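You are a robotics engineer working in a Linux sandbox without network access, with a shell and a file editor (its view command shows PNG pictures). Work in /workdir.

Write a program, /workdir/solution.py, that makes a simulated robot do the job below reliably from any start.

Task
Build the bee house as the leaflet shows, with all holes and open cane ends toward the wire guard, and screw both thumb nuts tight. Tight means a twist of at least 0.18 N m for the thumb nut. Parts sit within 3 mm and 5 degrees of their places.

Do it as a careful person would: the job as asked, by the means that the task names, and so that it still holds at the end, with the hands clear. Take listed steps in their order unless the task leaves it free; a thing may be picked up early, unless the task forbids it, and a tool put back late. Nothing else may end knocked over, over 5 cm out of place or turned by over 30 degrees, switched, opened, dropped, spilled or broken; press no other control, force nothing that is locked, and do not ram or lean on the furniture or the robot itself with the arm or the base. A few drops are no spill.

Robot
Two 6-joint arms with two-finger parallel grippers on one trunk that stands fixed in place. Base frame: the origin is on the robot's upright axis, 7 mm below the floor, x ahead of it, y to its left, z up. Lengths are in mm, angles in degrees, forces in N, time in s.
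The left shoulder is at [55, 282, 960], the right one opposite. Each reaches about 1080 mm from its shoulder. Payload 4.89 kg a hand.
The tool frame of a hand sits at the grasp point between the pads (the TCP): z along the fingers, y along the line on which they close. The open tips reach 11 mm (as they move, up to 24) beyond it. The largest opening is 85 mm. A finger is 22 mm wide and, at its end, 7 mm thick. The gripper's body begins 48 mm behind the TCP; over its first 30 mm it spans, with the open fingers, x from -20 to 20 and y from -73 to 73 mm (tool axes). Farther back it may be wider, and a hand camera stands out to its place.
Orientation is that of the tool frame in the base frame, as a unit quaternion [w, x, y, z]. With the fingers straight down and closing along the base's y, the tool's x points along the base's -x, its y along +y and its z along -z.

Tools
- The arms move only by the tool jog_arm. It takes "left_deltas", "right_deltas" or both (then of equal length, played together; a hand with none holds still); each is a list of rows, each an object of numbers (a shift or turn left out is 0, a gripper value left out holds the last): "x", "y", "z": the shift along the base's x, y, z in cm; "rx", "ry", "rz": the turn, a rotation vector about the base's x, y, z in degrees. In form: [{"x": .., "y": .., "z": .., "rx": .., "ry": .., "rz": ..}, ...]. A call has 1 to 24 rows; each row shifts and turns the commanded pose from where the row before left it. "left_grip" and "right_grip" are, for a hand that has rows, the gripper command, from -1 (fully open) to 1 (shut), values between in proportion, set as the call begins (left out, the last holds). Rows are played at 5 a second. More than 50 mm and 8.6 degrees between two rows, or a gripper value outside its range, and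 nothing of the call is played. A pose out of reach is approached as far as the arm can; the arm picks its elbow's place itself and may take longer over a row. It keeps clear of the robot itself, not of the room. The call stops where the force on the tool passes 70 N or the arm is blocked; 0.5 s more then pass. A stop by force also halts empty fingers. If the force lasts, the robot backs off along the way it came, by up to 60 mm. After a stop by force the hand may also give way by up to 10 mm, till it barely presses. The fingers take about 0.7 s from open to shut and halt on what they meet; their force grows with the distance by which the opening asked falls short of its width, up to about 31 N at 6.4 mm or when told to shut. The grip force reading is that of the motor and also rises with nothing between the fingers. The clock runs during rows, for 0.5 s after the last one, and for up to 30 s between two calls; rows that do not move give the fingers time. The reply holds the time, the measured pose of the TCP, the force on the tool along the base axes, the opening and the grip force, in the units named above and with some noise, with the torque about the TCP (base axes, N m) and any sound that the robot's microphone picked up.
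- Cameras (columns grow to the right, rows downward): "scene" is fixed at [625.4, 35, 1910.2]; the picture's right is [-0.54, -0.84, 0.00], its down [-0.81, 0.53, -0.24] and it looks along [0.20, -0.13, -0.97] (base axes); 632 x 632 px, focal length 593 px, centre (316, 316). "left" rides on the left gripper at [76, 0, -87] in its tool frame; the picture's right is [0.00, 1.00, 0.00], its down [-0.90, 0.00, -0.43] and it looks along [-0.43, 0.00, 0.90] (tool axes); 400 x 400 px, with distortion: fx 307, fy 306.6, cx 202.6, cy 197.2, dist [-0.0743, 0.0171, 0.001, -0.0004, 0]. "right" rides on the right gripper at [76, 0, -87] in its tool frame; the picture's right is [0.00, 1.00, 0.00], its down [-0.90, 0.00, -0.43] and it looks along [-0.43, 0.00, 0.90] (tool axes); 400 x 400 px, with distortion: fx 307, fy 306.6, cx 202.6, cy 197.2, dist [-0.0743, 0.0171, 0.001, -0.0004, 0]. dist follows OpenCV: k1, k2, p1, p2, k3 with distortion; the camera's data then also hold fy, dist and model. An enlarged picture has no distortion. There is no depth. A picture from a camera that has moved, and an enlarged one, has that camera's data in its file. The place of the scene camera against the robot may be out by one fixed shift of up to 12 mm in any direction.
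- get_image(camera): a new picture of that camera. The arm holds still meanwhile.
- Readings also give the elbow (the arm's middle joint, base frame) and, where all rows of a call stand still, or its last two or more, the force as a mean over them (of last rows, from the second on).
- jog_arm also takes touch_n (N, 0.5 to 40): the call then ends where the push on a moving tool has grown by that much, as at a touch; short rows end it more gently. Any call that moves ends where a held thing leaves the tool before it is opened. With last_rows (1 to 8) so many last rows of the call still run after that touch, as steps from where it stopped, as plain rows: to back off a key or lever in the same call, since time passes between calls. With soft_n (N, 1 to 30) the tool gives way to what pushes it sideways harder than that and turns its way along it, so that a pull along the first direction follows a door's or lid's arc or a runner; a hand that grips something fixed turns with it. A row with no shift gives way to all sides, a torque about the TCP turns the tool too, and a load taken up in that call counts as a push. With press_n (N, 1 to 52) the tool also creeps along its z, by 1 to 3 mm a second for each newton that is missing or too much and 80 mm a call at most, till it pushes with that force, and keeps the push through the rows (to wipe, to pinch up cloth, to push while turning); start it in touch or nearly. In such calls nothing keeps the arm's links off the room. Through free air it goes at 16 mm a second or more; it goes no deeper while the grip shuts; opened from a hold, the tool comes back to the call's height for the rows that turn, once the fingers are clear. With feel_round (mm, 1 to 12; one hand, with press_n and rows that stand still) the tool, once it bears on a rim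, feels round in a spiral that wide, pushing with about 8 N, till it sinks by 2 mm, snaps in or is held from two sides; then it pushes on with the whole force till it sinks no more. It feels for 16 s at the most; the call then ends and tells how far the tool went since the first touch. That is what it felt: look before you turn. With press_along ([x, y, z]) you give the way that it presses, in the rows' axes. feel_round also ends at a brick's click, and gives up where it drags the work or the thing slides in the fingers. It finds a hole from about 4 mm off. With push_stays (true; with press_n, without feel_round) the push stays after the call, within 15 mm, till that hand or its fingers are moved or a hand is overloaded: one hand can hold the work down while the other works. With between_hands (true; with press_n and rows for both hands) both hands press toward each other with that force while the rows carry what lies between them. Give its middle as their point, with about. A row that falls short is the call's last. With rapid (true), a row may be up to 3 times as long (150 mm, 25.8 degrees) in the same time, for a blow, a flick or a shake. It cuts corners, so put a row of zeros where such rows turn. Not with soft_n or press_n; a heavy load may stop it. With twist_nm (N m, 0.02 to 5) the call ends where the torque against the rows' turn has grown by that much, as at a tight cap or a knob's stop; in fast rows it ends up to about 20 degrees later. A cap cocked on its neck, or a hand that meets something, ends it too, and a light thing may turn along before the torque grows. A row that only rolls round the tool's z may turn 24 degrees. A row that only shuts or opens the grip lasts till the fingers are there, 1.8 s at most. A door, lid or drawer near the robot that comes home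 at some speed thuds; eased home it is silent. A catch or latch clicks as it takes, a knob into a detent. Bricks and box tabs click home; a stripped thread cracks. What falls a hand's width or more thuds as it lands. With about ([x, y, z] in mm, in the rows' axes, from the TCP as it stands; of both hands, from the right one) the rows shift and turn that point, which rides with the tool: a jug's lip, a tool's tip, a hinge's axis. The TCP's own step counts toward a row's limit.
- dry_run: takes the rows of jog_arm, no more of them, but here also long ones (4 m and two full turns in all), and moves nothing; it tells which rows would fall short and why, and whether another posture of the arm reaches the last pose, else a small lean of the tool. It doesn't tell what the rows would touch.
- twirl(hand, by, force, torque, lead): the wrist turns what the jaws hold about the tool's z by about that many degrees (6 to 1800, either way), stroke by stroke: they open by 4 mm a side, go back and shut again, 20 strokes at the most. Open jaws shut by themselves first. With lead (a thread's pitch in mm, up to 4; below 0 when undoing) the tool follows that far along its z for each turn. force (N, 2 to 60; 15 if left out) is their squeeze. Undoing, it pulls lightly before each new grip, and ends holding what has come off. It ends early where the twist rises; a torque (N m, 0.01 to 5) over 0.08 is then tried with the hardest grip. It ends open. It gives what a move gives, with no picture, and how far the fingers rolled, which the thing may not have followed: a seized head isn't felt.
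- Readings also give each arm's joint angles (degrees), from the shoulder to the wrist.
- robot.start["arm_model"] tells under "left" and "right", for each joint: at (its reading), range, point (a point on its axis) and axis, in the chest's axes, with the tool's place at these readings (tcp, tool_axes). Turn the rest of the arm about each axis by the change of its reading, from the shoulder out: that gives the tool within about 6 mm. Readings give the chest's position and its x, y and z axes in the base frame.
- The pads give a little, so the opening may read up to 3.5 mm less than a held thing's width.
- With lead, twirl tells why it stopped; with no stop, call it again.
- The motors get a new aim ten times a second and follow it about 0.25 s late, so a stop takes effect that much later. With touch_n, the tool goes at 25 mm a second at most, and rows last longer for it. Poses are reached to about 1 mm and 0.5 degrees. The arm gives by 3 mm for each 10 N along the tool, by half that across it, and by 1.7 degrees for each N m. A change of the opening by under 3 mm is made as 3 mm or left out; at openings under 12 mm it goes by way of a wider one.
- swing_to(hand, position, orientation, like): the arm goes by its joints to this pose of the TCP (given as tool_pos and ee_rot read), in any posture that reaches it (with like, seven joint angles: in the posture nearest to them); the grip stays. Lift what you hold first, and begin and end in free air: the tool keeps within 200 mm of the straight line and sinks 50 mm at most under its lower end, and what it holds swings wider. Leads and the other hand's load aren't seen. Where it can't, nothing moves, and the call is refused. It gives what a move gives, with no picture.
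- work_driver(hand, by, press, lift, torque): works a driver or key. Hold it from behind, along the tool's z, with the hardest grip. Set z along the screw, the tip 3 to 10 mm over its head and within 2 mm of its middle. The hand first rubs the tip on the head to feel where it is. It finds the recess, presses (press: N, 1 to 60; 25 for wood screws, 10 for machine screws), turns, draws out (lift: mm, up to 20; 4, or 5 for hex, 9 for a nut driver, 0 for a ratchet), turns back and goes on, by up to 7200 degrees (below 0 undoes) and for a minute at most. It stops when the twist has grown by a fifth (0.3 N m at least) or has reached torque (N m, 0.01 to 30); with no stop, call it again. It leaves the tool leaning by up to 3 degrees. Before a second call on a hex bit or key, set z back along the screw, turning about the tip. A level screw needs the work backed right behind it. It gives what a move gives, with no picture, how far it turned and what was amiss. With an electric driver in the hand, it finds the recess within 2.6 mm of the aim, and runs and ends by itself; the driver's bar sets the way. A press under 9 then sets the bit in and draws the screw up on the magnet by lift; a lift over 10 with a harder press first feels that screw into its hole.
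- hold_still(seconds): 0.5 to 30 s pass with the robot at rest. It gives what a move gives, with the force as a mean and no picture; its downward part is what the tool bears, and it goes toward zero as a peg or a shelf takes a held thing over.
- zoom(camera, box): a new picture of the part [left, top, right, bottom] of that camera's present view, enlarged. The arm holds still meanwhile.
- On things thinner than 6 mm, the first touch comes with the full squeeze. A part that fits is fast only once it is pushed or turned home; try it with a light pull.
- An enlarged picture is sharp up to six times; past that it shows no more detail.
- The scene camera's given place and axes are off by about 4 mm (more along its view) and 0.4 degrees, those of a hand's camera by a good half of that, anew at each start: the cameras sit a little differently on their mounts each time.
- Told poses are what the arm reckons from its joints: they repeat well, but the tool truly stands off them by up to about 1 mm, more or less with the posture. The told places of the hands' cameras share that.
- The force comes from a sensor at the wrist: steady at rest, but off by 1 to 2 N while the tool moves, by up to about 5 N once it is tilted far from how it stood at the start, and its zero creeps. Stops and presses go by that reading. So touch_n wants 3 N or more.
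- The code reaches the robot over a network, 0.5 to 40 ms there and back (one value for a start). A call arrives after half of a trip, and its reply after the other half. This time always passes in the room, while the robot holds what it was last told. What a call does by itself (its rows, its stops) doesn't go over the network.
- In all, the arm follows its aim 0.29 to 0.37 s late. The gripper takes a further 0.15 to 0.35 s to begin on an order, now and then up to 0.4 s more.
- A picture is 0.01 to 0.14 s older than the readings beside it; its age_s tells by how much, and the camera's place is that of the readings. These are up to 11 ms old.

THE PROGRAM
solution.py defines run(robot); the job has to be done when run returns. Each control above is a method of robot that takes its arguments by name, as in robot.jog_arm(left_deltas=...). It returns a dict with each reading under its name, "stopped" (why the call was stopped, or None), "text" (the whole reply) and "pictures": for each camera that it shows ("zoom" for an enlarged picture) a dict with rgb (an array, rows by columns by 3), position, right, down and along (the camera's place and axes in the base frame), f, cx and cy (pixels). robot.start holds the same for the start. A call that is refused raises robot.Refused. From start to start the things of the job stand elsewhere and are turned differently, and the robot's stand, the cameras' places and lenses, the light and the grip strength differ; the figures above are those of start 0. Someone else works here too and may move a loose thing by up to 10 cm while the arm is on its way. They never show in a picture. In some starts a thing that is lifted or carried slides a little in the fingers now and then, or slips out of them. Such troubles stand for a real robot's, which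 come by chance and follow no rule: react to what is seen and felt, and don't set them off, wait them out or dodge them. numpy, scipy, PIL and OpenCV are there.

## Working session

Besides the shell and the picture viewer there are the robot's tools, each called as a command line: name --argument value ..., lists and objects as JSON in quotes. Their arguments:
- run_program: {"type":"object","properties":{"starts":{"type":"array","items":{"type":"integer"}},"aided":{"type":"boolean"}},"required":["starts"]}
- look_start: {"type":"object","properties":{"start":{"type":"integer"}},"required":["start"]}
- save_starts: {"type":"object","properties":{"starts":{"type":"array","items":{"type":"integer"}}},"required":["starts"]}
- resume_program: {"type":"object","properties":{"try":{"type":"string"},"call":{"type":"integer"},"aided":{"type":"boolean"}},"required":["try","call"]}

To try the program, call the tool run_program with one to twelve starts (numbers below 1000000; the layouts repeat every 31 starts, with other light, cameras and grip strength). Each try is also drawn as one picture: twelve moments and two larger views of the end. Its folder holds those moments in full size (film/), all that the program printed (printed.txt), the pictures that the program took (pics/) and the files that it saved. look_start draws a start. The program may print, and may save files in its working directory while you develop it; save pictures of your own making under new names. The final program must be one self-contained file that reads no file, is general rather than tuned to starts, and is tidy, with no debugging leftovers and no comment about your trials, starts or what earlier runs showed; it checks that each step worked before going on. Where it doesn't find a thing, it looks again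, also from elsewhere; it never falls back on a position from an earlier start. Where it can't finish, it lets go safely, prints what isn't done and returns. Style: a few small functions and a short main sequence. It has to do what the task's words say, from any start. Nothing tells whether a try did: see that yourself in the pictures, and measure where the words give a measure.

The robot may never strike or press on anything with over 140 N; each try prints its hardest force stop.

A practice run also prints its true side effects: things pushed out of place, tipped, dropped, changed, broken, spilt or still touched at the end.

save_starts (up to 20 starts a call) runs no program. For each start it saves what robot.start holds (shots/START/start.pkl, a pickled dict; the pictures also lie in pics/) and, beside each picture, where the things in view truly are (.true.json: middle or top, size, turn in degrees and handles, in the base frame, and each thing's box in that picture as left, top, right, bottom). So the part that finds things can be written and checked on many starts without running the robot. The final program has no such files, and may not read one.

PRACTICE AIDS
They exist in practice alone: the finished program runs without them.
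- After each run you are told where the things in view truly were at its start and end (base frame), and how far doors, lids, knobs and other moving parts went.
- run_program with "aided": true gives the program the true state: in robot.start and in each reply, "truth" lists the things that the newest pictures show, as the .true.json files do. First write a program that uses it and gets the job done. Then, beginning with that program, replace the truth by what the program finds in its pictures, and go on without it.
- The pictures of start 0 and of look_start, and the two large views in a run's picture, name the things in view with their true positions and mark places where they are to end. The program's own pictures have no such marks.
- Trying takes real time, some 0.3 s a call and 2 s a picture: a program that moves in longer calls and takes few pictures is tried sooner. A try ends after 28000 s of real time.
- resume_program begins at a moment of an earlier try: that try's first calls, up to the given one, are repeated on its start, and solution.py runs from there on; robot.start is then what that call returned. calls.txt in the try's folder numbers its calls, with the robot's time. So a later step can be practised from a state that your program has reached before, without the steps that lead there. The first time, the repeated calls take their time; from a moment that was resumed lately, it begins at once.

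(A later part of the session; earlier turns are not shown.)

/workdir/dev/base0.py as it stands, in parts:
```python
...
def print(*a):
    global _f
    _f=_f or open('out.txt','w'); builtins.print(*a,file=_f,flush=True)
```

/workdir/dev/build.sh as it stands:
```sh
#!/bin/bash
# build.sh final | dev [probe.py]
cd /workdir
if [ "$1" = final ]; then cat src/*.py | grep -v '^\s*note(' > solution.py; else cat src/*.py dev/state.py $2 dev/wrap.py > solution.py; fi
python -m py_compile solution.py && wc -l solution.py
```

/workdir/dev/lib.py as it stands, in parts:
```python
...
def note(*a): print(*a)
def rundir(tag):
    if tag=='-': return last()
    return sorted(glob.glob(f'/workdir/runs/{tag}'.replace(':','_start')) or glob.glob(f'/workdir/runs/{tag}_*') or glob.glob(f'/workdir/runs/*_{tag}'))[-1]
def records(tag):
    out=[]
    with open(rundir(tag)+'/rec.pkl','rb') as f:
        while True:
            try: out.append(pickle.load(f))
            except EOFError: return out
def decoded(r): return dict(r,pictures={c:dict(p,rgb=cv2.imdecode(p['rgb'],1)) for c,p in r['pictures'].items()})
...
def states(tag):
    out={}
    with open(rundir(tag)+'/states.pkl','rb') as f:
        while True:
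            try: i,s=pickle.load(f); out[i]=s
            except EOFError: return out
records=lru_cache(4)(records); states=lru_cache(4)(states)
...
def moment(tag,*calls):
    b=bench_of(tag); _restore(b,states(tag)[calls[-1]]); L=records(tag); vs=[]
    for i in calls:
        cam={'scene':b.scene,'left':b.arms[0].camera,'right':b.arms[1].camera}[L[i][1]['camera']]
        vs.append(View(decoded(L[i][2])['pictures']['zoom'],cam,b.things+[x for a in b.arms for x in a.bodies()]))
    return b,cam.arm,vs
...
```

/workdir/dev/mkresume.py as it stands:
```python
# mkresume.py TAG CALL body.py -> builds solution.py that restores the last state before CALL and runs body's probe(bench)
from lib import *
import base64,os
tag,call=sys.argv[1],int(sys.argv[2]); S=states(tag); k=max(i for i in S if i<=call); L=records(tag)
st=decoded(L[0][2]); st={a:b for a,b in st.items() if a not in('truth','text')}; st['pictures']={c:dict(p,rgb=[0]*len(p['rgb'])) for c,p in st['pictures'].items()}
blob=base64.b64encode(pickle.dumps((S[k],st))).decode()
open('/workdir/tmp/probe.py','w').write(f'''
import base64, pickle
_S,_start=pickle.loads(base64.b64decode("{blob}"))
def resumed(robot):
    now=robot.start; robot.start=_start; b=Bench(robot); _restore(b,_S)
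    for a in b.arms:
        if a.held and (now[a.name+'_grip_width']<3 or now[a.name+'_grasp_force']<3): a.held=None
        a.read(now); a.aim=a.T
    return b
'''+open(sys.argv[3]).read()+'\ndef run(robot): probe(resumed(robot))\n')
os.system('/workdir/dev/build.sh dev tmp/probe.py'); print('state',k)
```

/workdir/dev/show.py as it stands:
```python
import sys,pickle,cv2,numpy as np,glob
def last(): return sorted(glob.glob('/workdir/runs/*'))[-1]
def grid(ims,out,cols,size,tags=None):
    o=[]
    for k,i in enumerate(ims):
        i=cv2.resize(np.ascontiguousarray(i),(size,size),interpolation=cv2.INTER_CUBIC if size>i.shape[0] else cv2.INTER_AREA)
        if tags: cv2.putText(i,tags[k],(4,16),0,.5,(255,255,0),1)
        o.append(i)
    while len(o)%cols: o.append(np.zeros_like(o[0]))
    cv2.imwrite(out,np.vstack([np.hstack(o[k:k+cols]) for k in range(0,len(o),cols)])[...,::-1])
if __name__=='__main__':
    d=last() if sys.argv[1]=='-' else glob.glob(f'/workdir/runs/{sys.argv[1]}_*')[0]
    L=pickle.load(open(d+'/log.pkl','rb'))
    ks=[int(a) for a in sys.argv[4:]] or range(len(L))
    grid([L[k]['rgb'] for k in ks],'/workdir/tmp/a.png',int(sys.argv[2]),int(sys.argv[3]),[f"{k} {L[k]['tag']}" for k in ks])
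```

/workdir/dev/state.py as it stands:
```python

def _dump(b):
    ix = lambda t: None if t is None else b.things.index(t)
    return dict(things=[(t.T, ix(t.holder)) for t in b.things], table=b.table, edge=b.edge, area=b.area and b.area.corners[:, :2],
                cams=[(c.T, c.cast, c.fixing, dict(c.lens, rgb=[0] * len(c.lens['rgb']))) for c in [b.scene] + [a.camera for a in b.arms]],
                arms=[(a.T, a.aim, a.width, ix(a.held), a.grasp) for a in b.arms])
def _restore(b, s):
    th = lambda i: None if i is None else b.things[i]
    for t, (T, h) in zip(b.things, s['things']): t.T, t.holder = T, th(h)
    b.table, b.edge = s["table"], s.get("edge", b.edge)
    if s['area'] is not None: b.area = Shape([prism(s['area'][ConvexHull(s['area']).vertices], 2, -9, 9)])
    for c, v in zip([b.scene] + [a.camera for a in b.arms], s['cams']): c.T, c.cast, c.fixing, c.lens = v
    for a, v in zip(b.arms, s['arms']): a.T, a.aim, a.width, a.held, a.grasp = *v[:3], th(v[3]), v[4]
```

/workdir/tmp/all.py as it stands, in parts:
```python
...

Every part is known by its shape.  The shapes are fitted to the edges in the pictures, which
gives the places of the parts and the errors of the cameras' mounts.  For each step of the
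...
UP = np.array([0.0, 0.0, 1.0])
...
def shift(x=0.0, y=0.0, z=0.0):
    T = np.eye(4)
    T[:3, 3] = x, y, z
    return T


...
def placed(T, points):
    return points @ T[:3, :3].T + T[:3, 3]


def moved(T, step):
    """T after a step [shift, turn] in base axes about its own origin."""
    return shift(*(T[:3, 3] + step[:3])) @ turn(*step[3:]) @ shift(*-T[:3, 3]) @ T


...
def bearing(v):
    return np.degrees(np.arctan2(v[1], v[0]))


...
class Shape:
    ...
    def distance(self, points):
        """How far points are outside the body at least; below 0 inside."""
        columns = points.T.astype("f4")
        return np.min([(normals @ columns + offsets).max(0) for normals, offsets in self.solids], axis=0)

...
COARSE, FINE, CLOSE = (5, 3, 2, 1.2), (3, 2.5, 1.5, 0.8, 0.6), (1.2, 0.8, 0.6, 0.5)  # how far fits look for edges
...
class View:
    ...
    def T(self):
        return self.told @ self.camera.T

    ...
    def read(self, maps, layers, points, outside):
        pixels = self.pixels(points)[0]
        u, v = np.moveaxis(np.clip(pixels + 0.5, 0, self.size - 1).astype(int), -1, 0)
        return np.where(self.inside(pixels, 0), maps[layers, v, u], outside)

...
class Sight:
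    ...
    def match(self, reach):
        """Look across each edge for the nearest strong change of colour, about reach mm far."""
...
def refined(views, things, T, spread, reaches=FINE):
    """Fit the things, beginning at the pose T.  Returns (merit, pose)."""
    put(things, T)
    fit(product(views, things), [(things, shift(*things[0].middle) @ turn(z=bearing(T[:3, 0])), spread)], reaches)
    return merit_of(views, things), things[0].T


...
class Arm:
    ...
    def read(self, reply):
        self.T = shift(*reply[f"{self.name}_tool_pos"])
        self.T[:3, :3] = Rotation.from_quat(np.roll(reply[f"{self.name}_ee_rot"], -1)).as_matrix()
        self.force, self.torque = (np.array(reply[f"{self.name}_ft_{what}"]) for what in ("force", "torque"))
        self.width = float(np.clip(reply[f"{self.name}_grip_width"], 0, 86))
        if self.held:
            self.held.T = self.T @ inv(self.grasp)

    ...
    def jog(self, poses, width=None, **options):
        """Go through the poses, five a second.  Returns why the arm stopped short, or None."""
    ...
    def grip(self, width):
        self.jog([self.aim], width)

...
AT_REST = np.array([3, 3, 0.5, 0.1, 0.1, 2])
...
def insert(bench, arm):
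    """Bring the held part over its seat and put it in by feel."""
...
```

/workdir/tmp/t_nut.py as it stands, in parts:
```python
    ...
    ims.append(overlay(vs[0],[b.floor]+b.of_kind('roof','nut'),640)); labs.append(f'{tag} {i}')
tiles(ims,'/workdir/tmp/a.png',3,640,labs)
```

```bash
cd /workdir && grep -n -E "stroke|stopped|turning" runs/027_start213/out.txt | tail -60; tail -5 runs/027_start213/calls.txt
```

```text
413:[656 1586s] stroke 1 0.18 [ 0.1  0.7 -0.1] [ 960.25 -154.96  904.37]
415:[659 1592s] stopped 12 0.03
416:[661 1594s] stroke -4 0.18 [ 0.7 -0.7  0. ] [ 960.26 -154.93  904.27]
418:[664 1600s] stopped 10 0.09
419:[666 1602s] stroke -6 0.18 [0.1 0.4 0.2] [ 960.29 -154.96  904.16]
420:[667 1606s] turning right 0.21514099472528048 [   0.      0.     27.41   -0.     -0.   -150.  ]
425:[675 1623s] stroke -36 0.02 [ 0.2 -0.3 -0.4] [ 778.09 -150.67  910.41]
427:[679 1632s] stroke -36 0.02 [ 0.  -0.4 -0.1] [ 778.1  -150.68  910.21]
429:[683 1641s] stroke -36 0.02 [-0.3  0.   0.1] [ 778.1  -150.7   910.01]
431:[687 1650s] stroke -36 0.01 [0.  0.3 0. ] [ 778.08 -150.7   909.81]
433:[691 1659s] stroke -36 0.02 [-0.2 -0.2  0. ] [ 778.08 -150.69  909.61]
435:[695 1668s] stroke -36 0.03 [-0.1 -0.2  0.1] [ 778.07 -150.7   909.41]
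437:[699 1677s] stroke -36 0.01 [ 0.  -0.2 -0.2] [ 778.07 -150.71  909.21]
439:[703 1686s] stroke -36 0.02 [-0.3 -0.4 -0.1] [ 778.07 -150.72  909.01]
441:[707 1695s] stroke -36 0.02 [-0.4  0.2  0. ] [ 778.05 -150.74  908.81]
443:[711 1704s] stroke -36 0.02 [-0.9 -0.4 -0.2] [ 778.03 -150.73  908.61]
445:[715 1714s] stroke -36 0.02 [-0.1  0.1  0. ] [ 777.99 -150.75  908.41]
447:[719 1723s] stroke -36 0.01 [0.3 0.1 0.2] [ 777.98 -150.74  908.21]
449:[723 1732s] stroke -36 0.01 [-0.2  0.1  0.3] [ 778.   -150.74  908.01]
451:[727 1741s] stroke -36 0.01 [ 0.   0.  -0.2] [ 777.99 -150.73  907.81]
453:[731 1750s] stroke -36 0.02 [0.2 0.1 0.1] [ 777.99 -150.73  907.61]
455:[735 1759s] stroke -36 0.02 [ 0.2  0.1 -0.3] [ 778.   -150.73  907.41]
457:[739 1768s] stroke -36 0.02 [ 0.3  0.1 -0.1] [ 778.01 -150.72  907.21]
459:[743 1777s] stroke -36 0.0 [-0.2  0.4  0. ] [ 778.02 -150.72  907.01]
461:[747 1786s] stroke -36 0.03 [ 0.  -0.2 -0.3] [ 778.01 -150.7   906.81]
463:[751 1795s] stroke -36 0.02 [-0.4  0.  -0.2] [ 778.01 -150.71  906.61]
465:[755 1804s] stroke -36 0.01 [ 0.1 -0.5 -0.3] [ 777.99 -150.71  906.41]
467:[759 1813s] stroke -36 0.03 [ 0.2  0.1 -0.4] [ 778.   -150.73  906.21]
469:[763 1822s] stroke -36 0.0 [0.3 0.5 0.4] [ 778.01 -150.73  906.01]
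471:[767 1831s] stroke -36 0.02 [-0.3 -0.3  0.3] [ 778.02 -150.7   905.81]
473:[771 1840s] stroke -36 0.01 [-0.7  0.   0. ] [ 778.01 -150.72  905.61]
475:[775 1850s] stroke -36 0.0 [-0.2  0.1  0. ] [ 777.97 -150.72  905.41]
477:[779 1859s] stroke -36 0.01 [-0.1  0.1 -0.3] [ 777.96 -150.71  905.21]
479:[783 1868s] stroke -36 0.0 [0.  0.  0.4] [ 777.96 -150.71  905.01]
481:[787 1877s] stroke -36 0.01 [ 0.   0.3 -0.6] [ 777.96 -150.71  904.81]
483:[791 1886s] stroke -36 0.08 [-1.1 -0.7  1. ] [ 777.96 -150.69  904.61]
485:[794 1893s] stopped 10 -0.19
486:[796 1898s] stroke -6 0.11 [-0.5 -0.1 -0.2] [ 777.9  -150.73  904.41]
488:[799 1903s] stopped 25 -0.14
489:[801 1905s] stroke 9 0.18 [-0.6  0.   0.2] [ 777.88 -150.73  904.29]
491:[804 1910s] stopped 25 -0.2
492:[806 1912s] stroke 9 0.16 [0.3 0.  0.4] [ 777.85 -150.73  904.22]
493:[807 1916s] turning right 1.762124069601141 [  5.25  -0.    29.82  37.42  -0.   176.07]
498:[814 1930s] stopped 9 0.05
499:[816 1933s] stroke -7 0.16 [0.  0.8 0.4] [ 960.08 -155.76  904.14]
501:[819 1938s] stopped 35 0.01
502:[821 1941s] stroke 19 0.08 [-0.1  0.4  0.4] [ 960.08 -155.72  904.02]
504:[824 1945s] stopped 35 0.03
505:[826 1949s] stroke 19 0.08 [0.3 0.7 2. ] [ 960.07 -155.7   903.98]
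507:[829 1952s] stopped 35 0.06
508:[831 1957s] stroke 19 0.11 [-0.1 -0.1 -0.4] [ 960.09 -155.66  903.95]
510:[834 1960s] stopped 35 0.08
511:[836 1963s] stroke 19 0.11 [-2.   0.2 -0.1] [ 960.08 -155.67  903.95]
512:[837 1966s] turning right 0.2592651072349892 [  0.    -0.    27.41   0.     0.   165.  ]
517:[844 1980s] stopped 35 -0.09
518:[846 1983s] stroke 19 0.14 [ 0.5 -0.2  0.3] [ 778.21 -150.54  904.17]
520:[849 1987s] stopped 35 -0.04
521:[851 1989s] stroke 19 0.12 [0.  0.3 0. ] [ 778.24 -150.55  904.13]
523:[854 1993s] stopped 36 -0.06
524:[856 1995s] stroke 20 0.16 [-0.4 -0.1 -0.3] [ 778.24 -150.54  904.08]
855 1994.0 s jog_arm
856 1995.2 s jog_arm
857 1998.3 s jog_arm
858 2003.8 s jog_arm
859 2004.9 s jog_arm
```

```bash
cd /workdir/dev && cat > ../tmp/c.py <<'E'
import sys; sys.path.insert(0,"/workdir/dev"); from lib import *
L=records('027:213')
for i in list(range(793,797))+list(range(842,850)):
    n,k,r=L[i]
    rows=k.get('right_deltas')
    print(i,n,len(rows) if rows else '',sum(x['rz'] for x in rows) if rows else '',{a:b for a,b in k.items() if 'deltas' not in a},r['time'],r['stopped'],r['right_ft_torque'],r['right_ft_force'],r['right_grip_width'],r['right_grasp_force'],r['right_joint angles'][-1])
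print(L[844][2]['text'])
E
python ../tmp/c.py; ls /workdir/runs/027_start213; cat /workdir/tmp/body.py
```

```text
793 jog_arm 1 0.0 {'right_grip': 1.0} 1890.4 None [-0.08, 0.12, 0.01] [2.3, 0.6, -0.3] 27.5 24.1 -54.0
794 jog_arm 13 -72.0 {'twist_nm': 0.26} 1893.3 stopped in row 6 (right hand): the torque grew by the amount asked; the commanded pose is now the measured one [-0.1, 0.15, -0.19] [1.4, 0.6, 0.0] 26.9 23.7 -27.5
795 jog_arm 3 -16.0 {} 1895.4 None [0.0, 0.2, 0.11] [1.0, 0.5, -0.7] 27.3 24.1 -12.6
796 jog_arm 1 0.0 {'right_grip': 0.11294117647058821} 1897.5 None [-0.14, 0.24, 0.0] [1.5, 0.6, -0.5] 37.6 0.0 -12.1
842 jog_arm 8 36.0 {} 1977.3 None [-0.17, 0.16, 0.01] [1.0, 0.8, -0.4] 42.0 0.1 -9.1
843 jog_arm 1 0.0 {'right_grip': 1.0} 1979.3 None [-0.11, 0.18, 0.03] [0.4, 0.5, -0.1] 27.3 24.1 -9.2
844 jog_arm 12 -72.0 {'twist_nm': 0.26} 1980.2 stopped in row 2 (right hand): the torque grew by the amount asked; the commanded pose is now the measured one [-0.17, 0.15, -0.09] [0.9, 1.3, -0.6] 27.5 23.6 -7.8
845 jog_arm 3 -16.0 {} 1981.5 None [-0.09, 0.19, 0.15] [1.2, 0.4, 0.0] 27.9 24.0 7.5
846 jog_arm 1 0.0 {'right_grip': 0.11294117647058821} 1982.8 None [-0.14, 0.13, 0.01] [0.7, 0.6, -0.3] 38.0 0.0 7.5
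847 jog_arm 4 16.919999999999998 {} 1984.2 None [-0.13, 0.22, 0.01] [1.4, 0.3, -0.4] 38.0 0.0 -9.3
848 jog_arm 1 0.0 {'right_grip': 1.0} 1985.7 None [0.05, 0.24, 0.05] [1.8, -0.3, -0.2] 27.3 23.8 -9.4
849 jog_arm 12 -72.0 {'twist_nm': 0.26} 1986.6 stopped in row 2 (right hand): the torque grew by the amount asked; the commanded pose is now the measured one [-0.19, 0.19, -0.04] [1.2, 0.9, -0.6] 27.5 23.2 -7.7
time: 1980.2
left_tool_pos: [370.1, 450.0, 869.8]
left_ee_rot: [0.001, 0.001, 1.0, -0.001]
left_ft_force: [-0.1, 0.8, 0.7]
left_ft_torque: [-0.1, -0.01, 0.0]
left_grip_width: 0.0
left_grasp_force: 18.0
left_joint angles: [-31.1, -15.7, 0.0, 146.7, 131.1, 89.9, -31.2]
left_elbow: [-34.9, 354.8, 1369.2]
right_tool_pos: [778.0, -150.7, 931.4]
right_ee_rot: [0.0, -0.159, 0.987, 0.0]
right_ft_force: [0.9, 1.3, -0.6]
right_ft_torque: [-0.17, 0.15, -0.09]
right_grip_width: 27.5
right_grasp_force: 23.6
right_joint angles: [10.5, 40.9, 0.0, 65.1, 106.0, 90.0, -7.8]
right_elbow: [331.8, -361.8, 1281.0]
right joints allow a turn about the tool's z of: [180.0, -160.0]
chest position: [-0.1, 0.0, 959.9]
chest axes: [[1.0, 0.0, 0.0], [0.0, 1.0, 0.0], [0.0, 0.0, 1.0]]
stopped in row 2 (right hand): the torque grew by the amount asked; the commanded pose is now the measured one
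calls.txt
film
film.png
out.txt
pics
printed.txt
rec.pkl
solution.py
states.pkl
def probe(b):
    g,p=b.of_kind('panel'); g.T=np.array([[-0.9771, -0.0, 0.2126, 919.9789], [0.2126, -0.0, 0.9771, 145.3242], [-0.0, 1.0, 0.0, 736.1868], [0.0, 0.0, 0.0, 1.0]]); g.T[:3,:3]=Rotation.from_matrix(g.T[:3,:3]).as_matrix(); g.holder=None
    locate(b,g); persist(b,install,g)
    locate(b,b.stand); locate(b,p); note(p.T, p.holder)
    arm=fetch(b,p)
    spot=shift(800,150,b.table+3)@turn(z=bearing(p.T[:3,0])); spot=moved(spot,np.r_[0,0,0,20,0,0])
    b.travel(arm,spot@arm.grasp); arm.let_go(85,45)
    recover(b,p); persist(b,install,p)
```

```bash
cd /workdir/dev && cat > ../tmp/body.py <<'E'
def probe(b):
    arm=b.arms[1]
    def tr():
        r=b.robot.get_image(camera='right')
        return [(x.get('centre'),x.get('yaw'),{k:v for k,v in x.items() if k not in('name','centre','yaw','size','box')}) for x in r['truth'] if 'nut' in x['name'] and x['centre'][0]<850]
    note(tr())
    zero=arm.torque[2]
    arm.grip(0)
    for k in range(10):
        arm.jog([moved(arm.aim,np.r_[0,0,0,0,0,2])])
        note('undo',2*k+2,round(arm.torque[2]-zero,2),tr() if k%2 else '')
    for k in range(6):
        arm.jog([moved(arm.aim,np.r_[0,0,0,0,0,5])])
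        note('undo',25+5*k,round(arm.torque[2]-zero,2),tr() if k%2 else '')
    for th in (0.06,0.1,0.14,0.18,0.2,0.22,0.24,0.26,0.3,0.35,0.4):
        arm.grip(38); arm.grip(0)
        s=arm.jog([moved(arm.aim,np.r_[0,0,0,0,0,-2*k]) for k in range(1,21)],twist_nm=th)
        note('th',th,s and s[:20],round(bearing(arm.T[:3,0]),1),round(arm.torque[2]-zero,2),tr())
E
python mkresume.py 027:213 856 ../tmp/body.py
```

```text
1909 solution.py
state 839
```

resume_program --try "027_start213" --call 856 --aided true

```text
start 213: the program ran to its end; ended at 2059 s after 70 calls; force stops 0; side effects: bee nut1 is still touched; picture: runs/028_start213/film.png
truly, at the start (base frame, mm): bee house floor middle [871.0, -154.0, 827.0], turned 178.0 degrees; nest tray middle [812.0, 121.0, 761.0], turned -96.0 degrees; drilled block middle [620.0, -370.0, 756.0], turned -88.0 degrees; drilled block middle [601.0, -492.0, 756.0], turned -23.0 degrees; nest tray middle [951.0, 59.0, 754.0], turned -95.0 degrees; thick bamboo cane middle [666.0, -50.0, 753.0], turned -100.0 degrees; thick bamboo cane middle [654.0, -115.0, 753.0], turned -100.0 degrees; thick bamboo cane middle [642.0, -180.0, 753.0], turned 80.0 degrees; thick bamboo cane middle [630.0, -248.0, 753.0], turned -100.0 degrees; nest tray middle [686.0, 157.0, 751.0], turned -93.0 degrees; thin bamboo cane middle [672.0, -20.0, 751.0], turned -100.0 degrees; thin bamboo cane middle [660.0, -85.0, 751.0], turned 80.0 degrees; thin bamboo cane middle [648.0, -150.0, 751.0], turned -100.0 degrees; thin bamboo cane middle [636.0, -215.0, 751.0], turned -100.0 degrees; thin bamboo cane middle [624.0, -280.0, 751.0], turned -100.0 degrees; back panel middle [900.0, 314.0, 800.0], turned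 4.0 degrees
truly, at the end (base frame, mm): bee house floor middle [870.0, -153.0, 827.0], turned 178.0 degrees; nest tray middle [869.0, -153.0, 785.0], turned 178.0 degrees; nest tray middle [869.0, -153.0, 822.0], turned 178.0 degrees; thick bamboo cane middle [817.0, -152.0, 824.0], turned 178.0 degrees; nest tray middle [869.0, -154.0, 849.0], turned 178.0 degrees; thin bamboo cane middle [811.0, -152.0, 851.0], turned 178.0 degrees; back panel middle [868.0, -211.0, 806.0], turned -2.0 degrees; wire guard middle [871.0, -95.0, 806.0], turned -2.0 degrees; bee house roof middle [870.0, -154.0, 882.0], turned 179.0 degrees; thumb nut middle [779.0, -151.0, 911.0], turned -143.0 degrees; thumb nut middle [960.0, -156.0, 911.0], turned -7.0 degrees; cane board middle [648.0, -151.0, 744.0], turned -100.0 degrees; leaflet middle [1126.0, -247.0, 871.0], turned -101.0 degrees
real 293 s, cpu 1 s, calls 70
```

```bash
cd /workdir && cut -c1-170 runs/028_start213/out.txt
```

```text
[1 1995s] []
[3 1998s] undo 2 -0.21 
[5 1998s] undo 4 -0.17 []
[6 1999s] undo 6 -0.2 
[8 2000s] undo 8 -0.19 []
[9 2001s] undo 10 -0.13 
[11 2002s] undo 12 -0.14 []
[12 2003s] undo 14 -0.13 
[14 2004s] undo 16 -0.09 []
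[15 2005s] undo 18 -0.05 
[17 2006s] undo 20 -0.16 []
[18 2006s] undo 25 -0.28 
[20 2007s] undo 30 -0.23 []
[21 2008s] undo 35 -0.21 
[23 2009s] undo 40 -0.18 []
[24 2010s] undo 45 -0.17 
[26 2011s] undo 50 -0.13 []
[30 2014s] th 0.06 stopped in row 2 (ri -127.5 -0.04 []
[34 2018s] th 0.1 stopped in row 2 (ri -128.0 -0.15 []
[38 2021s] th 0.14 stopped in row 2 (ri -128.2 -0.14 []
[42 2026s] th 0.18 stopped in row 3 (ri -132.0 -0.17 []
[46 2029s] th 0.2 stopped in row 3 (ri -134.4 -0.18 []
[50 2033s] th 0.22 stopped in row 3 (ri -136.9 -0.2 []
[54 2037s] th 0.24 stopped in row 3 (ri -138.9 -0.22 []
[58 2041s] th 0.26 stopped in row 3 (ri -142.6 -0.13 []
[62 2046s] th 0.3 stopped in row 4 (ri -148.4 -0.18 []
[66 2050s] th 0.35 stopped in row 5 (ri -155.5 -0.14 []
[70 2059s] th 0.4 None 164.9 0.23 []
```

```bash
cd /workdir && cat tmp/t_seat.py; cat dev/margins.py; sed -n 1,75p runs/027_start214/out.txt | cut -c1-170; nproc
```

```text
import sys; sys.path.insert(0,"/workdir/dev")
from lib import *
import lib,re,os
from multiprocessing import Pool
def one(tag):
    out=[]; N=[]; lib.note=lambda *a:N.append(a)
    if not os.path.exists(rundir(tag)+'/states.pkl'): return []
    lines=open(rundir(tag)+'/out.txt').read().split('\n')
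    for l,n in zip(lines,lines[1:]):
        m=re.match(r'\[(\d+) \d+s\] recheck (drilled block|thick cane|thin cane)',l)
        if m and 'seated?' in n:
            i=int(m[1])
            if records(tag)[i-1][0]!='zoom': continue
            b,arm,vs=moment(tag,i-1,i)
            part=next(p for p in b.parts if p.name==m[2] and p.holder is None)
            it=iter(vs); b.look=lambda *a:next(it); N.clear()
            try: look_at_seat(b,arm,part); ok=is_seated(b,part)
            except Trouble: ok=None
            out.append((tag,i,ok,*N[0][1:]))
    return out
if __name__=='__main__':
    tags=[d.split('/')[-1].replace('_start',':') for t in sys.argv[1:] for d in sorted(glob.glob(f'/workdir/runs/{t}_*'))]
    with Pool(2) as p: R=sum(p.map(one,tags),[])
    for r in R:
        if not r[2] or r[5]>r[4]+0.03 and (norm(r[6][3:])>3 or norm(r[6][:3])>2.5): print(*r)
    print(len(R))
import glob,re,sys,numpy as np,collections
R=collections.defaultdict(list)
for d in sorted(sum([glob.glob(f'/workdir/runs/{t}_*') for t in sys.argv[1:]],[])):
    L=open(d+'/out.txt').read().split('\n')
    for a,b in zip(L,L[1:]):
        if ' either ' in a:
            m=np.array(a.split('either [')[1].strip(']').split(),float)
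            if len(m)==4:
                name=re.search(r'inspect ([a-z ]+) (left|right)',b)[1]; x,y=max(m[0],m[3]),max(m[1],m[2])
                R[name].append((round(abs(x-y),2),round(max(x,y),2),d.split('/')[-1].replace('_start',':')+'@'+a[1:].split()[0]))
for k,v in R.items(): print(k,len(v),np.median([x[0] for x in v]),' '.join(f'{a}/{b}/{c}' for a,b,c in sorted(v)[:7]))
[3 10s] coarse scene leaflet 0.66
[3 10s] coarse scene roof 0.81
[3 10s] coarse scene floor 0.77
[3 10s] coarse scene cane rack 0.41
[3 10s] coarse scene green tray 0.7
[3 10s] coarse scene yellow tray 0.91
[3 10s] coarse scene blue tray 0.85
[3 10s] coarse scene panel stand 0.81
[3 10s] coarse scene drilled block 0.92
[3 10s] coarse scene drilled block 0.89
[3 10s] coarse scene thumb nut 0.78
[3 10s] coarse scene thumb nut 0.71
[13 55s] either [0.8  0.63 0.61 0.81]
[13 55s] inspect blue tray left 0.81 [729.07 123.03   4.14   0.    -0.   -88.45] False
[18 68s] mount left [-3.46  1.41 -6.24 -0.05  0.    0.07] [np.float64(0.8), np.float64(0.8), np.float64(0.8)] 744.1055379583979
[30 88s] either [0.81 0.65 0.64 0.81]
[30 88s] inspect blue tray right 0.81 [729.89 122.92   4.29   0.    -0.   -88.62] False
[35 101s] mount right [ 2.14  0.93  7.08  0.04 -0.02  0.06] [np.float64(0.81), np.float64(0.82), np.float64(0.79)] 744.1117398541229
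[38 108s] either [0.75 0.39 0.39 0.75]
[38 108s] inspect thumb nut right 0.75 [ 845.54 -611.41    0.      0.     -0.    -86.2 ] True
[40 113s] either [0.8  0.42 0.39 0.81]
[40 113s] inspect thumb nut right 0.81 [ 751.25 -579.      0.      0.     -0.    -83.09] True
[42 118s] either [0.73 0.88 0.88 0.72]
[42 118s] inspect drilled block right 0.88 [ 778.39 -502.88    0.     -0.     -0.    -83.67] True
[44 122s] either [0.89 0.67 0.62 0.89]
[44 122s] inspect drilled block right 0.89 [ 722.49 -407.24   -0.     -0.      0.    -77.23] True
[46 128s] either [0.95]
[46 128s] inspect roof right 0.95 [ 965.8  -402.6     0.     -0.     -0.     72.73] True
[48 134s] either [0.54 0.67 0.68 0.55]
[48 134s] inspect cane rack right 0.68 [ 726.13 -165.41    0.     -0.     -0.    -96.98] True
[50 141s] either [0.84]
[50 141s] inspect floor right 0.84 [ 896.74 -123.47    0.     -0.     -0.     84.11] True
[55 158s] either [0.79 0.59 0.59 0.78]
[55 158s] inspect yellow tray left 0.79 [1032.46  133.96    0.      0.     -0.    -89.66] True
[57 163s] either [0.82 0.6  0.6  0.82]
[57 163s] inspect green tray left 0.82 [876.51 136.12   0.     0.     0.   -89.75] True
[59 168s] either [0.82 0.64 0.64 0.82]
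[59 168s] inspect blue tray left 0.82 [729.18 123.06  -0.     0.    -0.   -88.5 ] True
[61 174s] either [0.86 0.6  0.6  0.86]
[61 174s] inspect panel stand left 0.86 [837.21 335.02  -0.    -0.     0.   -24.01] True
[63 180s] scene [-4.03  9.31  6.47 -0.09 -0.26 -0.37] 0.8436854218946716
[63 180s] thick cane 0.92 [  30.      0.87   15.     -0.     -0.   -179.86]
[63 180s] thick cane 0.88 [99.47 -0.59 15.   -0.    0.    0.19]
[63 180s] thick cane 0.88 [-36.09  -0.69  15.    -0.     0.     0.43]
[63 180s] thick cane 0.88 [-102.23   -0.75   15.     -0.      0.      0.3 ]
[63 180s] thin cane 0.91 [ -66.41    0.98   12.5    -0.     -0.   -179.93]
[63 180s] thin cane 0.91 [132.03  -0.47  12.5   -0.    -0.    -0.04]
[63 180s] thin cane 0.89 [-0.27 -0.64 12.5  -0.    0.    0.09]
[63 180s] thin cane 0.88 [65.99 -0.63 12.5  -0.   -0.   -0.07]
[63 180s] thin cane 0.82 [-132.52   -0.7    12.5    -0.      0.      0.09]
[63 180s] floor [0. 0. 0. 0. 0. 0.] 45.45394329084015
[63 180s] seated? green tray [-256.15  -46.75  -24.     -0.      0.      6.14]
[63 180s] direct green tray right 2.2 [ 91.   -29.39  48.62  18.82 -18.82  88.56]
[66 205s] confirm floor 0.86 [-0.01 -0.12  0.62 -0.05 -0.05  0.01]
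[68 210s] confirm green tray 0.11 [ 5.4   1.85  0.08 -0.    0.01 -0.38]
[68 210s] TROUBLE green tray the green tray is not where it was [876.51 136.12 766.11]
[73 222s] either [0.79]
[73 222s] inspect floor right 0.79 [ 897.31 -123.88    0.62    0.01   -0.08  -95.89] True
[78 236s] either [0.46 0.4  0.63 0.46]
[78 236s] inspect green tray left 0.63 [918.25 112.93   0.     0.     0.    90.74] True
[78 236s] seated? green tray [-237.71   -3.48  -24.43   -0.08   -0.09 -173.37]
[78 236s] TROUBLE green tray there is no way to bring the green tray within reach [918.25 112.93 766.11]
[85 257s] either [0.82]
[85 257s] inspect floor right 0.82 [ 897.38 -124.01    0.62    0.01   -0.08  -95.84] True
[90 272s] either [0.67 0.85 0.85 0.68]
[90 272s] inspect green tray left 0.85 [921.32 112.7    0.    -0.    -0.   -89.31] True
[90 272s] seated? green tray [-237.92   -0.27  -24.43   -0.06    0.05    6.54]
[90 272s] direct green tray left 2.3 [-91.   -29.39  48.62  18.82 -18.82  88.56]
[92 277s] confirm floor 0.89 [-1.42  1.28 -0.03  0.04 -0.02  0.18]
[94 282s] confirm green tray 0.88 [ 0.08  0.01 -0.09 -0.03  0.01  0.08]
[95 284s] settled 0 [-0.2  -0.17  0.2  -0.04  0.02 -0.28]
[96 286s] lowered 24 left 0.7 [-0.6 -1.1 -0.5] [ 0.11 -0.1   0.09]
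[97 288s] gripped 22.0 [-0.3 -1.  -0.4] [ 0.15 -0.08  0.1 ]
[100 296s] recheck green tray 0.77 0.79 [ 0.03  0.66 -0.46  0.29  0.05 -0.08]
[102 299s] settled 1 [-0.41  0.42  0.   -0.17  0.1   0.02]
2
```

```bash
cd /workdir && cat > tmp/t_tray.py <<'E'
import sys; sys.path.insert(0,"/workdir/dev")
from lib import *
import lib,re,os
from multiprocessing import Pool
def one(tag):
    out=[]
    if not os.path.exists(rundir(tag)+'/states.pkl'): return []
    lines=open(rundir(tag)+'/out.txt').read().split('\n')
    for l in lines:
        m=re.match(r'\[(\d+) \d+s\] (recheck|confirm|seated\?) (\w+ tray)',l)
        if m:
            i=int(m[1])
            if records(tag)[i][0]!='zoom': continue
            if m[2]=='seated?':
                e=np.array(l.split('[')[2].strip(']').split(),float)
                if norm(e[:3])>3 or records(tag)[i-1][0]!='zoom': continue
            b,arm,vs=moment(tag,*([i-1,i] if m[2]=='seated?' else [i]))
            part=next(p for p in b.parts if p.name==m[3])
            a,T=refined(vs,[part],part.T,AT_REST if m[2]!='recheck' else np.array([1,1,1,.5,.5,.5]))
            c,_=refined(vs,[part],T@part.doubles[1],AT_REST/6,CLOSE)
            out.append((m[2],m[3],round(a-c,2),round(a,2),tag,i))
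    return out
if __name__=='__main__':
    tags=[d.split('/')[-1].replace('_start',':') for t in sys.argv[1:] for d in sorted(glob.glob(f'/workdir/runs/{t}_*'))]
    with Pool(2) as p: R=sum(p.map(one,tags),[])
    for k in sorted({r[:2] for r in R}):
        v=sorted(r[2:] for r in R if r[:2]==k); print(k,len(v),np.median([x[0] for x in v]),' '.join(f'{a}/{b}/{c}@{d}' for a,b,c,d in v[:4]))
E
time python tmp/t_tray.py 026 027
```

```text
('confirm', 'blue tray') 24 0.125 0.1/0.83/026:210@236 0.1/0.84/027:215@230 0.1/0.85/027:222@245 0.11/0.82/026:204@324
('confirm', 'green tray') 26 0.17 0.0/0.11/027:214@68 0.1/0.82/027:219@88 0.12/0.79/027:220@69 0.12/0.82/027:222@79
('confirm', 'yellow tray') 32 0.14 0.07/0.62/027:223@124 0.1/0.76/027:222@136 0.11/0.72/027:214@152 0.11/0.75/026:204@201
('recheck', 'blue tray') 24 0.095 0.05/0.77/027:214@245 0.06/0.8/026:205@206 0.07/0.76/027:217@270 0.07/0.76/027:222@251
('recheck', 'green tray') 25 0.15 0.09/0.74/027:220@76 0.09/0.74/027:221@90 0.1/0.75/027:215@85 0.11/0.78/027:213@75
('recheck', 'yellow tray') 32 0.07 0.02/0.64/026:209@148 0.02/0.68/027:215@143 0.03/0.5/026:211@155 0.04/0.6/026:201@179
('seated?', 'blue tray') 24 0.17 0.05/0.68/027:215@242 0.07/0.75/026:204@336 0.13/0.77/027:220@248 0.14/0.9/027:212@239
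('seated?', 'green tray') 24 0.255 0.17/0.91/027:223@82 0.2/0.85/027:212@98 0.21/0.83/026:200@87 0.22/0.88/026:208@81
('seated?', 'yellow tray') 24 0.1 -0.04/0.7/027:213@198 -0.01/0.7/026:200@145 0.0/0.71/026:211@162 0.01/0.73/027:216@138
real	0m31.046s
user	0m56.403s
sys	0m2.022s
```

```bash
cd /workdir && cat > tmp/c.py <<'E'
import glob,re,collections,numpy as np
R=collections.defaultdict(list)
for d in sorted(glob.glob('/workdir/runs/02[67]_*')):
    L=open(d+'/out.txt').read().split('\n')
    for a,b in zip(L,L[1:]):
        m=re.match(r'\[(\d+) \d+s\] confirm ([a-z ]+) ([\d.]+) \[(.*)\]',b)
        if m:
            k=re.search(r'recheck ([a-z ]+) [\d]',a)
            e=np.array(m[4].split(),float)
            R[m[2],k[1] if k and m[2]=='floor' else ''].append((float(m[3]),round(np.linalg.norm(e[:3]),1),d[-12:].replace('_start',':')+'@'+m[1]))
for k,v in R.items():
    print(k,len(v),np.median([x[0] for x in v]),' '.join(f'{a}/{c}' for a,b,c in sorted(v)[:4]),'|',' '.join(f'{b}/{c}' for a,b,c in sorted(v,key=lambda x:-x[1])[:3]))
E
python tmp/c.py
```

```text
('floor', '') 113 0.81 0.56/026:206@388 0.56/027:220@404 0.58/026:204@322 0.58/027:217@464 | 3.4/027:215@135 2.6/027:218@425 2.3/027:219@158
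('green tray', '') 26 0.84 0.11/027:214@68 0.77/027:218@78 0.79/027:220@69 0.8/026:202@78 | 5.7/027:214@68 2.3/027:219@67 1.9/027:215@79
('drilled block', '') 53 0.87 0.0/027:213@90 0.0/027:217@114 0.63/027:213@104 0.76/026:201@100 | 4.9/027:217@114 1.7/027:223@85 1.5/026:203@97
('floor', 'drilled block') 53 0.81 0.64/027:214@138 0.73/026:200@116 0.75/027:216@94 0.75/026:201@155 | 1.2/026:203@105 1.2/027:214@120 1.1/026:201@147
('yellow tray', '') 32 0.75 0.62/027:223@124 0.72/027:214@152 0.73/026:205@120 0.73/027:219@185 | 1.6/027:218@153 1.5/027:215@137 1.4/026:204@201
('thick cane', '') 98 0.88 0.59/026:209@177 0.79/027:214@218 0.8/026:210@179 0.8/027:220@168 | 3.3/026:209@177 2.0/027:215@190 1.9/026:202@186
('floor', 'thick cane') 101 0.73 0.51/026:206@154 0.58/026:206@170 0.59/026:206@185 0.6/026:210@206 | 3.1/027:215@164 2.3/026:204@249 2.0/027:219@210
('blue tray', '') 24 0.85 0.8/027:217@264 0.82/026:206@215 0.82/026:205@200 0.82/026:204@324 | 2.6/027:219@272 1.7/027:218@248 1.5/027:215@230
('thin cane', '') 136 0.87 0.58/027:216@289 0.67/026:209@298 0.72/026:209@279 0.78/027:220@306 | 3.6/026:201@368 2.9/026:201@350 2.5/026:201@333
('floor', 'thin cane') 122 0.74 0.5/026:206@237 0.53/027:220@259 0.55/027:220@314 0.56/026:204@383 | 1.5/026:209@288 1.4/026:203@288 1.4/026:206@268
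('wire guard', '') 29 0.9 0.66/026:204@498 0.83/026:206@323 0.87/026:210@411 0.88/026:209@349 | 2.4/027:218@368 2.1/027:219@374 1.9/026:204@477
('floor', 'wire guard') 27 0.7 0.37/026:204@445 0.6/027:217@388 0.63/027:215@364 0.64/027:212@342 | 3.4/027:215@364 2.0/026:203@389 1.9/027:214@356
('back panel', '') 35 0.89 0.78/027:221@419 0.78/027:215@431 0.81/027:215@397 0.86/027:214@381 | 3.1/027:216@419 2.8/027:215@397 1.6/026:210@469
('floor', 'back panel') 32 0.64 0.34/027:215@410 0.51/027:217@444 0.52/026:206@375 0.54/027:217@430 | 2.7/027:218@407 2.5/027:215@444 1.7/027:215@410
('roof', '') 28 0.92 0.79/027:215@457 0.8/027:221@460 0.85/026:207@422 0.89/027:215@469 | 1.6/027:220@407 1.5/027:215@457 1.0/027:212@396
('thumb nut', '') 138 0.77 0.33/026:209@498 0.46/026:209@560 0.49/026:209@508 0.51/026:209@843 | 2.7/026:209@508 2.3/027:220@790 2.0/027:220@510
('floor', 'thumb nut') 67 0.76 0.1/026:209@946 0.57/026:207@448 0.58/026:201@547 0.58/026:201@572 | 4.1/027:220@440 2.2/027:220@498 1.9/026:203@468
```

```bash
cd /workdir && cat > tmp/t_dbl.py <<'E'
import sys; sys.path.insert(0,"/workdir/dev")
from lib import *
import lib,re,os
from multiprocessing import Pool
def one(tag):
    out=[]
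    if not os.path.exists(rundir(tag)+'/states.pkl'): return []
    lines=open(rundir(tag)+'/out.txt').read().split('\n')
    for l in lines:
        m=re.match(r'\[(\d+) \d+s\] (confirm) (drilled block|thick cane|thin cane|wire guard|thumb nut)',l)
        if m:
            i=int(m[1])
            if records(tag)[i][0]!='zoom': continue
            b,arm,vs=moment(tag,i)
            part=min((p for p in b.parts if p.name==m[3]),key=lambda p:p.shape.distance(placed(inv(p.T),(arm.T@shift(z=20))[None,:3,3]-45*UP))[0])
            a,T=refined(vs,[part],part.T,AT_REST)
            c,_=refined(vs,[part],T@part.doubles[1],AT_REST)
            out.append((m[2],m[3],round(a-c,2),round(a,2),tag,i))
    return out
if __name__=='__main__':
    tags=[d.split('/')[-1].replace('_start',':') for t in sys.argv[1:] for d in sorted(glob.glob(f'/workdir/runs/{t}_*'))]
    with Pool(2) as p: R=sum(p.map(one,tags),[])
    for k in sorted({r[:2] for r in R}):
        v=sorted(r[2:] for r in R if r[:2]==k); print(k,len(v),np.median([x[0] for x in v]),' '.join(f'{a}/{b}/{c}@{d}' for a,b,c,d in v[:8]))
E
time python tmp/t_dbl.py 026 027
```

```text
('confirm', 'drilled block') 53 0.2 -0.29/0.63/027:213@104 0.0/0.0/027:213@90 -0.0/0.0/027:217@114 0.0/0.89/026:200@108 0.0/0.89/026:204@96 0.0/0.89/026:204@117 0.0/0.89/026:206@106 0.0/0.89/026:207@87
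('confirm', 'thick cane') 98 0.29 -0.26/0.59/026:209@177 0.21/0.81/027:220@206 0.22/0.79/027:214@218 0.22/0.8/026:210@179 0.23/0.81/026:206@194 0.23/0.81/027:217@244 0.23/0.82/027:219@252 0.24/0.81/026:204@265
('confirm', 'thin cane') 136 0.29 -0.04/0.58/027:216@289 0.03/0.67/026:209@298 0.2/0.72/026:209@279 0.21/0.78/027:220@306 0.21/0.8/026:210@325 0.22/0.8/026:210@342 0.22/0.81/026:201@368 0.23/0.78/026:207@279
('confirm', 'thumb nut') 138 0.49 -0.25/0.46/026:209@560 -0.21/0.49/026:209@508 -0.18/0.51/026:209@843 0.08/0.65/026:209@880 0.1/0.67/026:209@483 0.1/0.69/026:209@528 0.14/0.65/026:209@928 0.17/0.56/026:209@939
('confirm', 'wire guard') 29 0.02 -0.07/0.83/026:206@323 0.0/0.89/026:211@349 0.0/0.9/026:206@310 0.0/0.9/026:207@345 0.0/0.9/026:211@364 -0.0/0.9/027:223@345 0.0/0.91/026:203@376 0.0/0.91/026:204@477
real	0m42.515s
user	1m21.182s
sys	0m1.125s
```

```bash
cd /workdir && awk -F'[][ ]' '$2>=88 && $2<=150' runs/027_start213/out.txt | grep -v -E "settled|lowered|gripped" | cut -c1-200; cat > tmp/c.py <<'E'
import sys; sys.path.insert(0,"/workdir/dev"); from lib import *
L=records('027:213'); Z=[i for i in range(98,130) if L[i][0]=='zoom']; print(Z)
ims=[]
for i in Z[:12]:
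    im=cv2.resize(decoded(L[i][2])['pictures']['zoom']['rgb'],(400,400)); cv2.putText(im,str(i),(5,25),0,.8,(255,0,0),2); ims.append(im)
while len(ims)%4: ims.append(0*ims[0])
cv2.imwrite('/workdir/tmp/a.png',np.vstack([np.hstack(ims[k:k+4]) for k in range(0,len(ims),4)])[...,::-1])
E
python tmp/c.py
```

```text
[90 264s] confirm drilled block 0.0 [-0.07  0.5  -0.   -0.    0.    1.29]
[90 264s] TROUBLE drilled block the drilled block is not where it was [ 619.63 -370.06  756.31]
[94 274s] either [0.83]
[94 274s] inspect floor right 0.83 [ 870.41 -154.05    0.58   -0.08    0.09  177.95] True
[96 280s] either [0.   0.   0.01 0.01]
[96 280s] inspect drilled block right 0.01 [ 622.99 -370.36   -0.      0.      0.     94.33] True
[98 284s] FIND drilled block scene 0.78 [ 678 -419    0    0    0   92] 0.40 [ 678 -431   26  -71   68   71] 0.29 [ 660 -428   45    4 -125 -125] 0.17 [ 657 -391   45   -4  126 -126] 0.78 [ 678 -420  
[102 305s] either [0.77 0.91 0.91 0.77]
[102 305s] inspect drilled block right 0.91 [ 677.31 -419.48   -0.22   -0.22   -0.08  -87.94] True
[102 305s] seated? drilled block [219.5  272.17 -32.9   -0.    -0.21  94.11]
[102 305s] direct drilled block right 2.0 [-0.   30.   31.79  0.    0.   90.  ]
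[104 317s] confirm drilled block 0.63 [ 0.19  0.   -0.04  0.   -0.04 -0.01]
[111 334s] recheck drilled block 0.53 0.71 [ 0.03  1.65 -2.14  2.88  0.03 -0.01]
[112 334s] confirm floor 0.89 [-0.38  0.63 -0.62 -0.08  0.02 -0.03]
[115 339s] recheck drilled block 0.71 0.71 [-0.01 -0.11  0.13 -0.22 -0.01 -0.01]
[115 339s] level? 0.4
[119 344s] recheck drilled block 0.72 0.89 [  0.    -0.02  -0.05   0.01   0.09 179.96]
[119 344s] seated? drilled block [  0.11  -0.03  -0.09   0.01   0.1  179.81]
[119 344s] TROUBLE drilled block the drilled block does not sit right [ 905.91 -154.8   788.19]
[123 353s] either [0.85]
[123 353s] inspect floor right 0.85 [ 869.98 -153.96   -0.05   -0.05    0.31  178.01] True
[126 362s] either [0.6  0.81 0.81 0.61]
[126 362s] inspect drilled block right 0.81 [ 906.25 -155.18   31.88   -0.06    0.21  177.66] True
[126 362s] seated? drilled block [-0.31  0.06 -0.09 -0.06  0.01 -0.35]
[126 362s] seated? drilled block [220.68 347.12 -32.99  -0.1    0.26 158.86]
[126 362s] direct drilled block right 1.7 [ -0.   -22.03  33.62   9.42   9.42 -89.64]
[129 372s] confirm drilled block 0.89 [-0.46  0.2  -0.46  0.   -0.   -0.  ]
[136 392s] recheck drilled block 0.81 0.81 [-0.   -0.03 -0.06 -0.08  0.   -0.  ]
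[137 392s] confirm floor 0.84 [ 0.44  0.19 -0.18 -0.04 -0.09 -0.02]
[141 399s] recheck drilled block 0.82 0.83 [ 0.01 -0.08 -0.08 -0.17 -0.04 -0.02]
[141 399s] level? -0.0
[145 403s] recheck drilled block 0.89 0 [ 0.  0.  0. -0.  0. -0.]
[145 403s] seated? drilled block [-0.3   0.1  -0.03 -0.    0.    0.41]
[145 403s] seated? yellow tray [ -72.87 -215.35  -67.62   -0.23    0.01   87.37]
[145 403s] direct yellow tray left 2.2 [ 91.   -17.39  36.62  18.82 -18.82  88.56]
[150 420s] confirm floor 0.86 [ 0.44 -1.2  -0.03  0.    0.08  0.05]
[98, 100, 102, 104, 111, 112, 115, 118, 119, 123, 126, 129]
```

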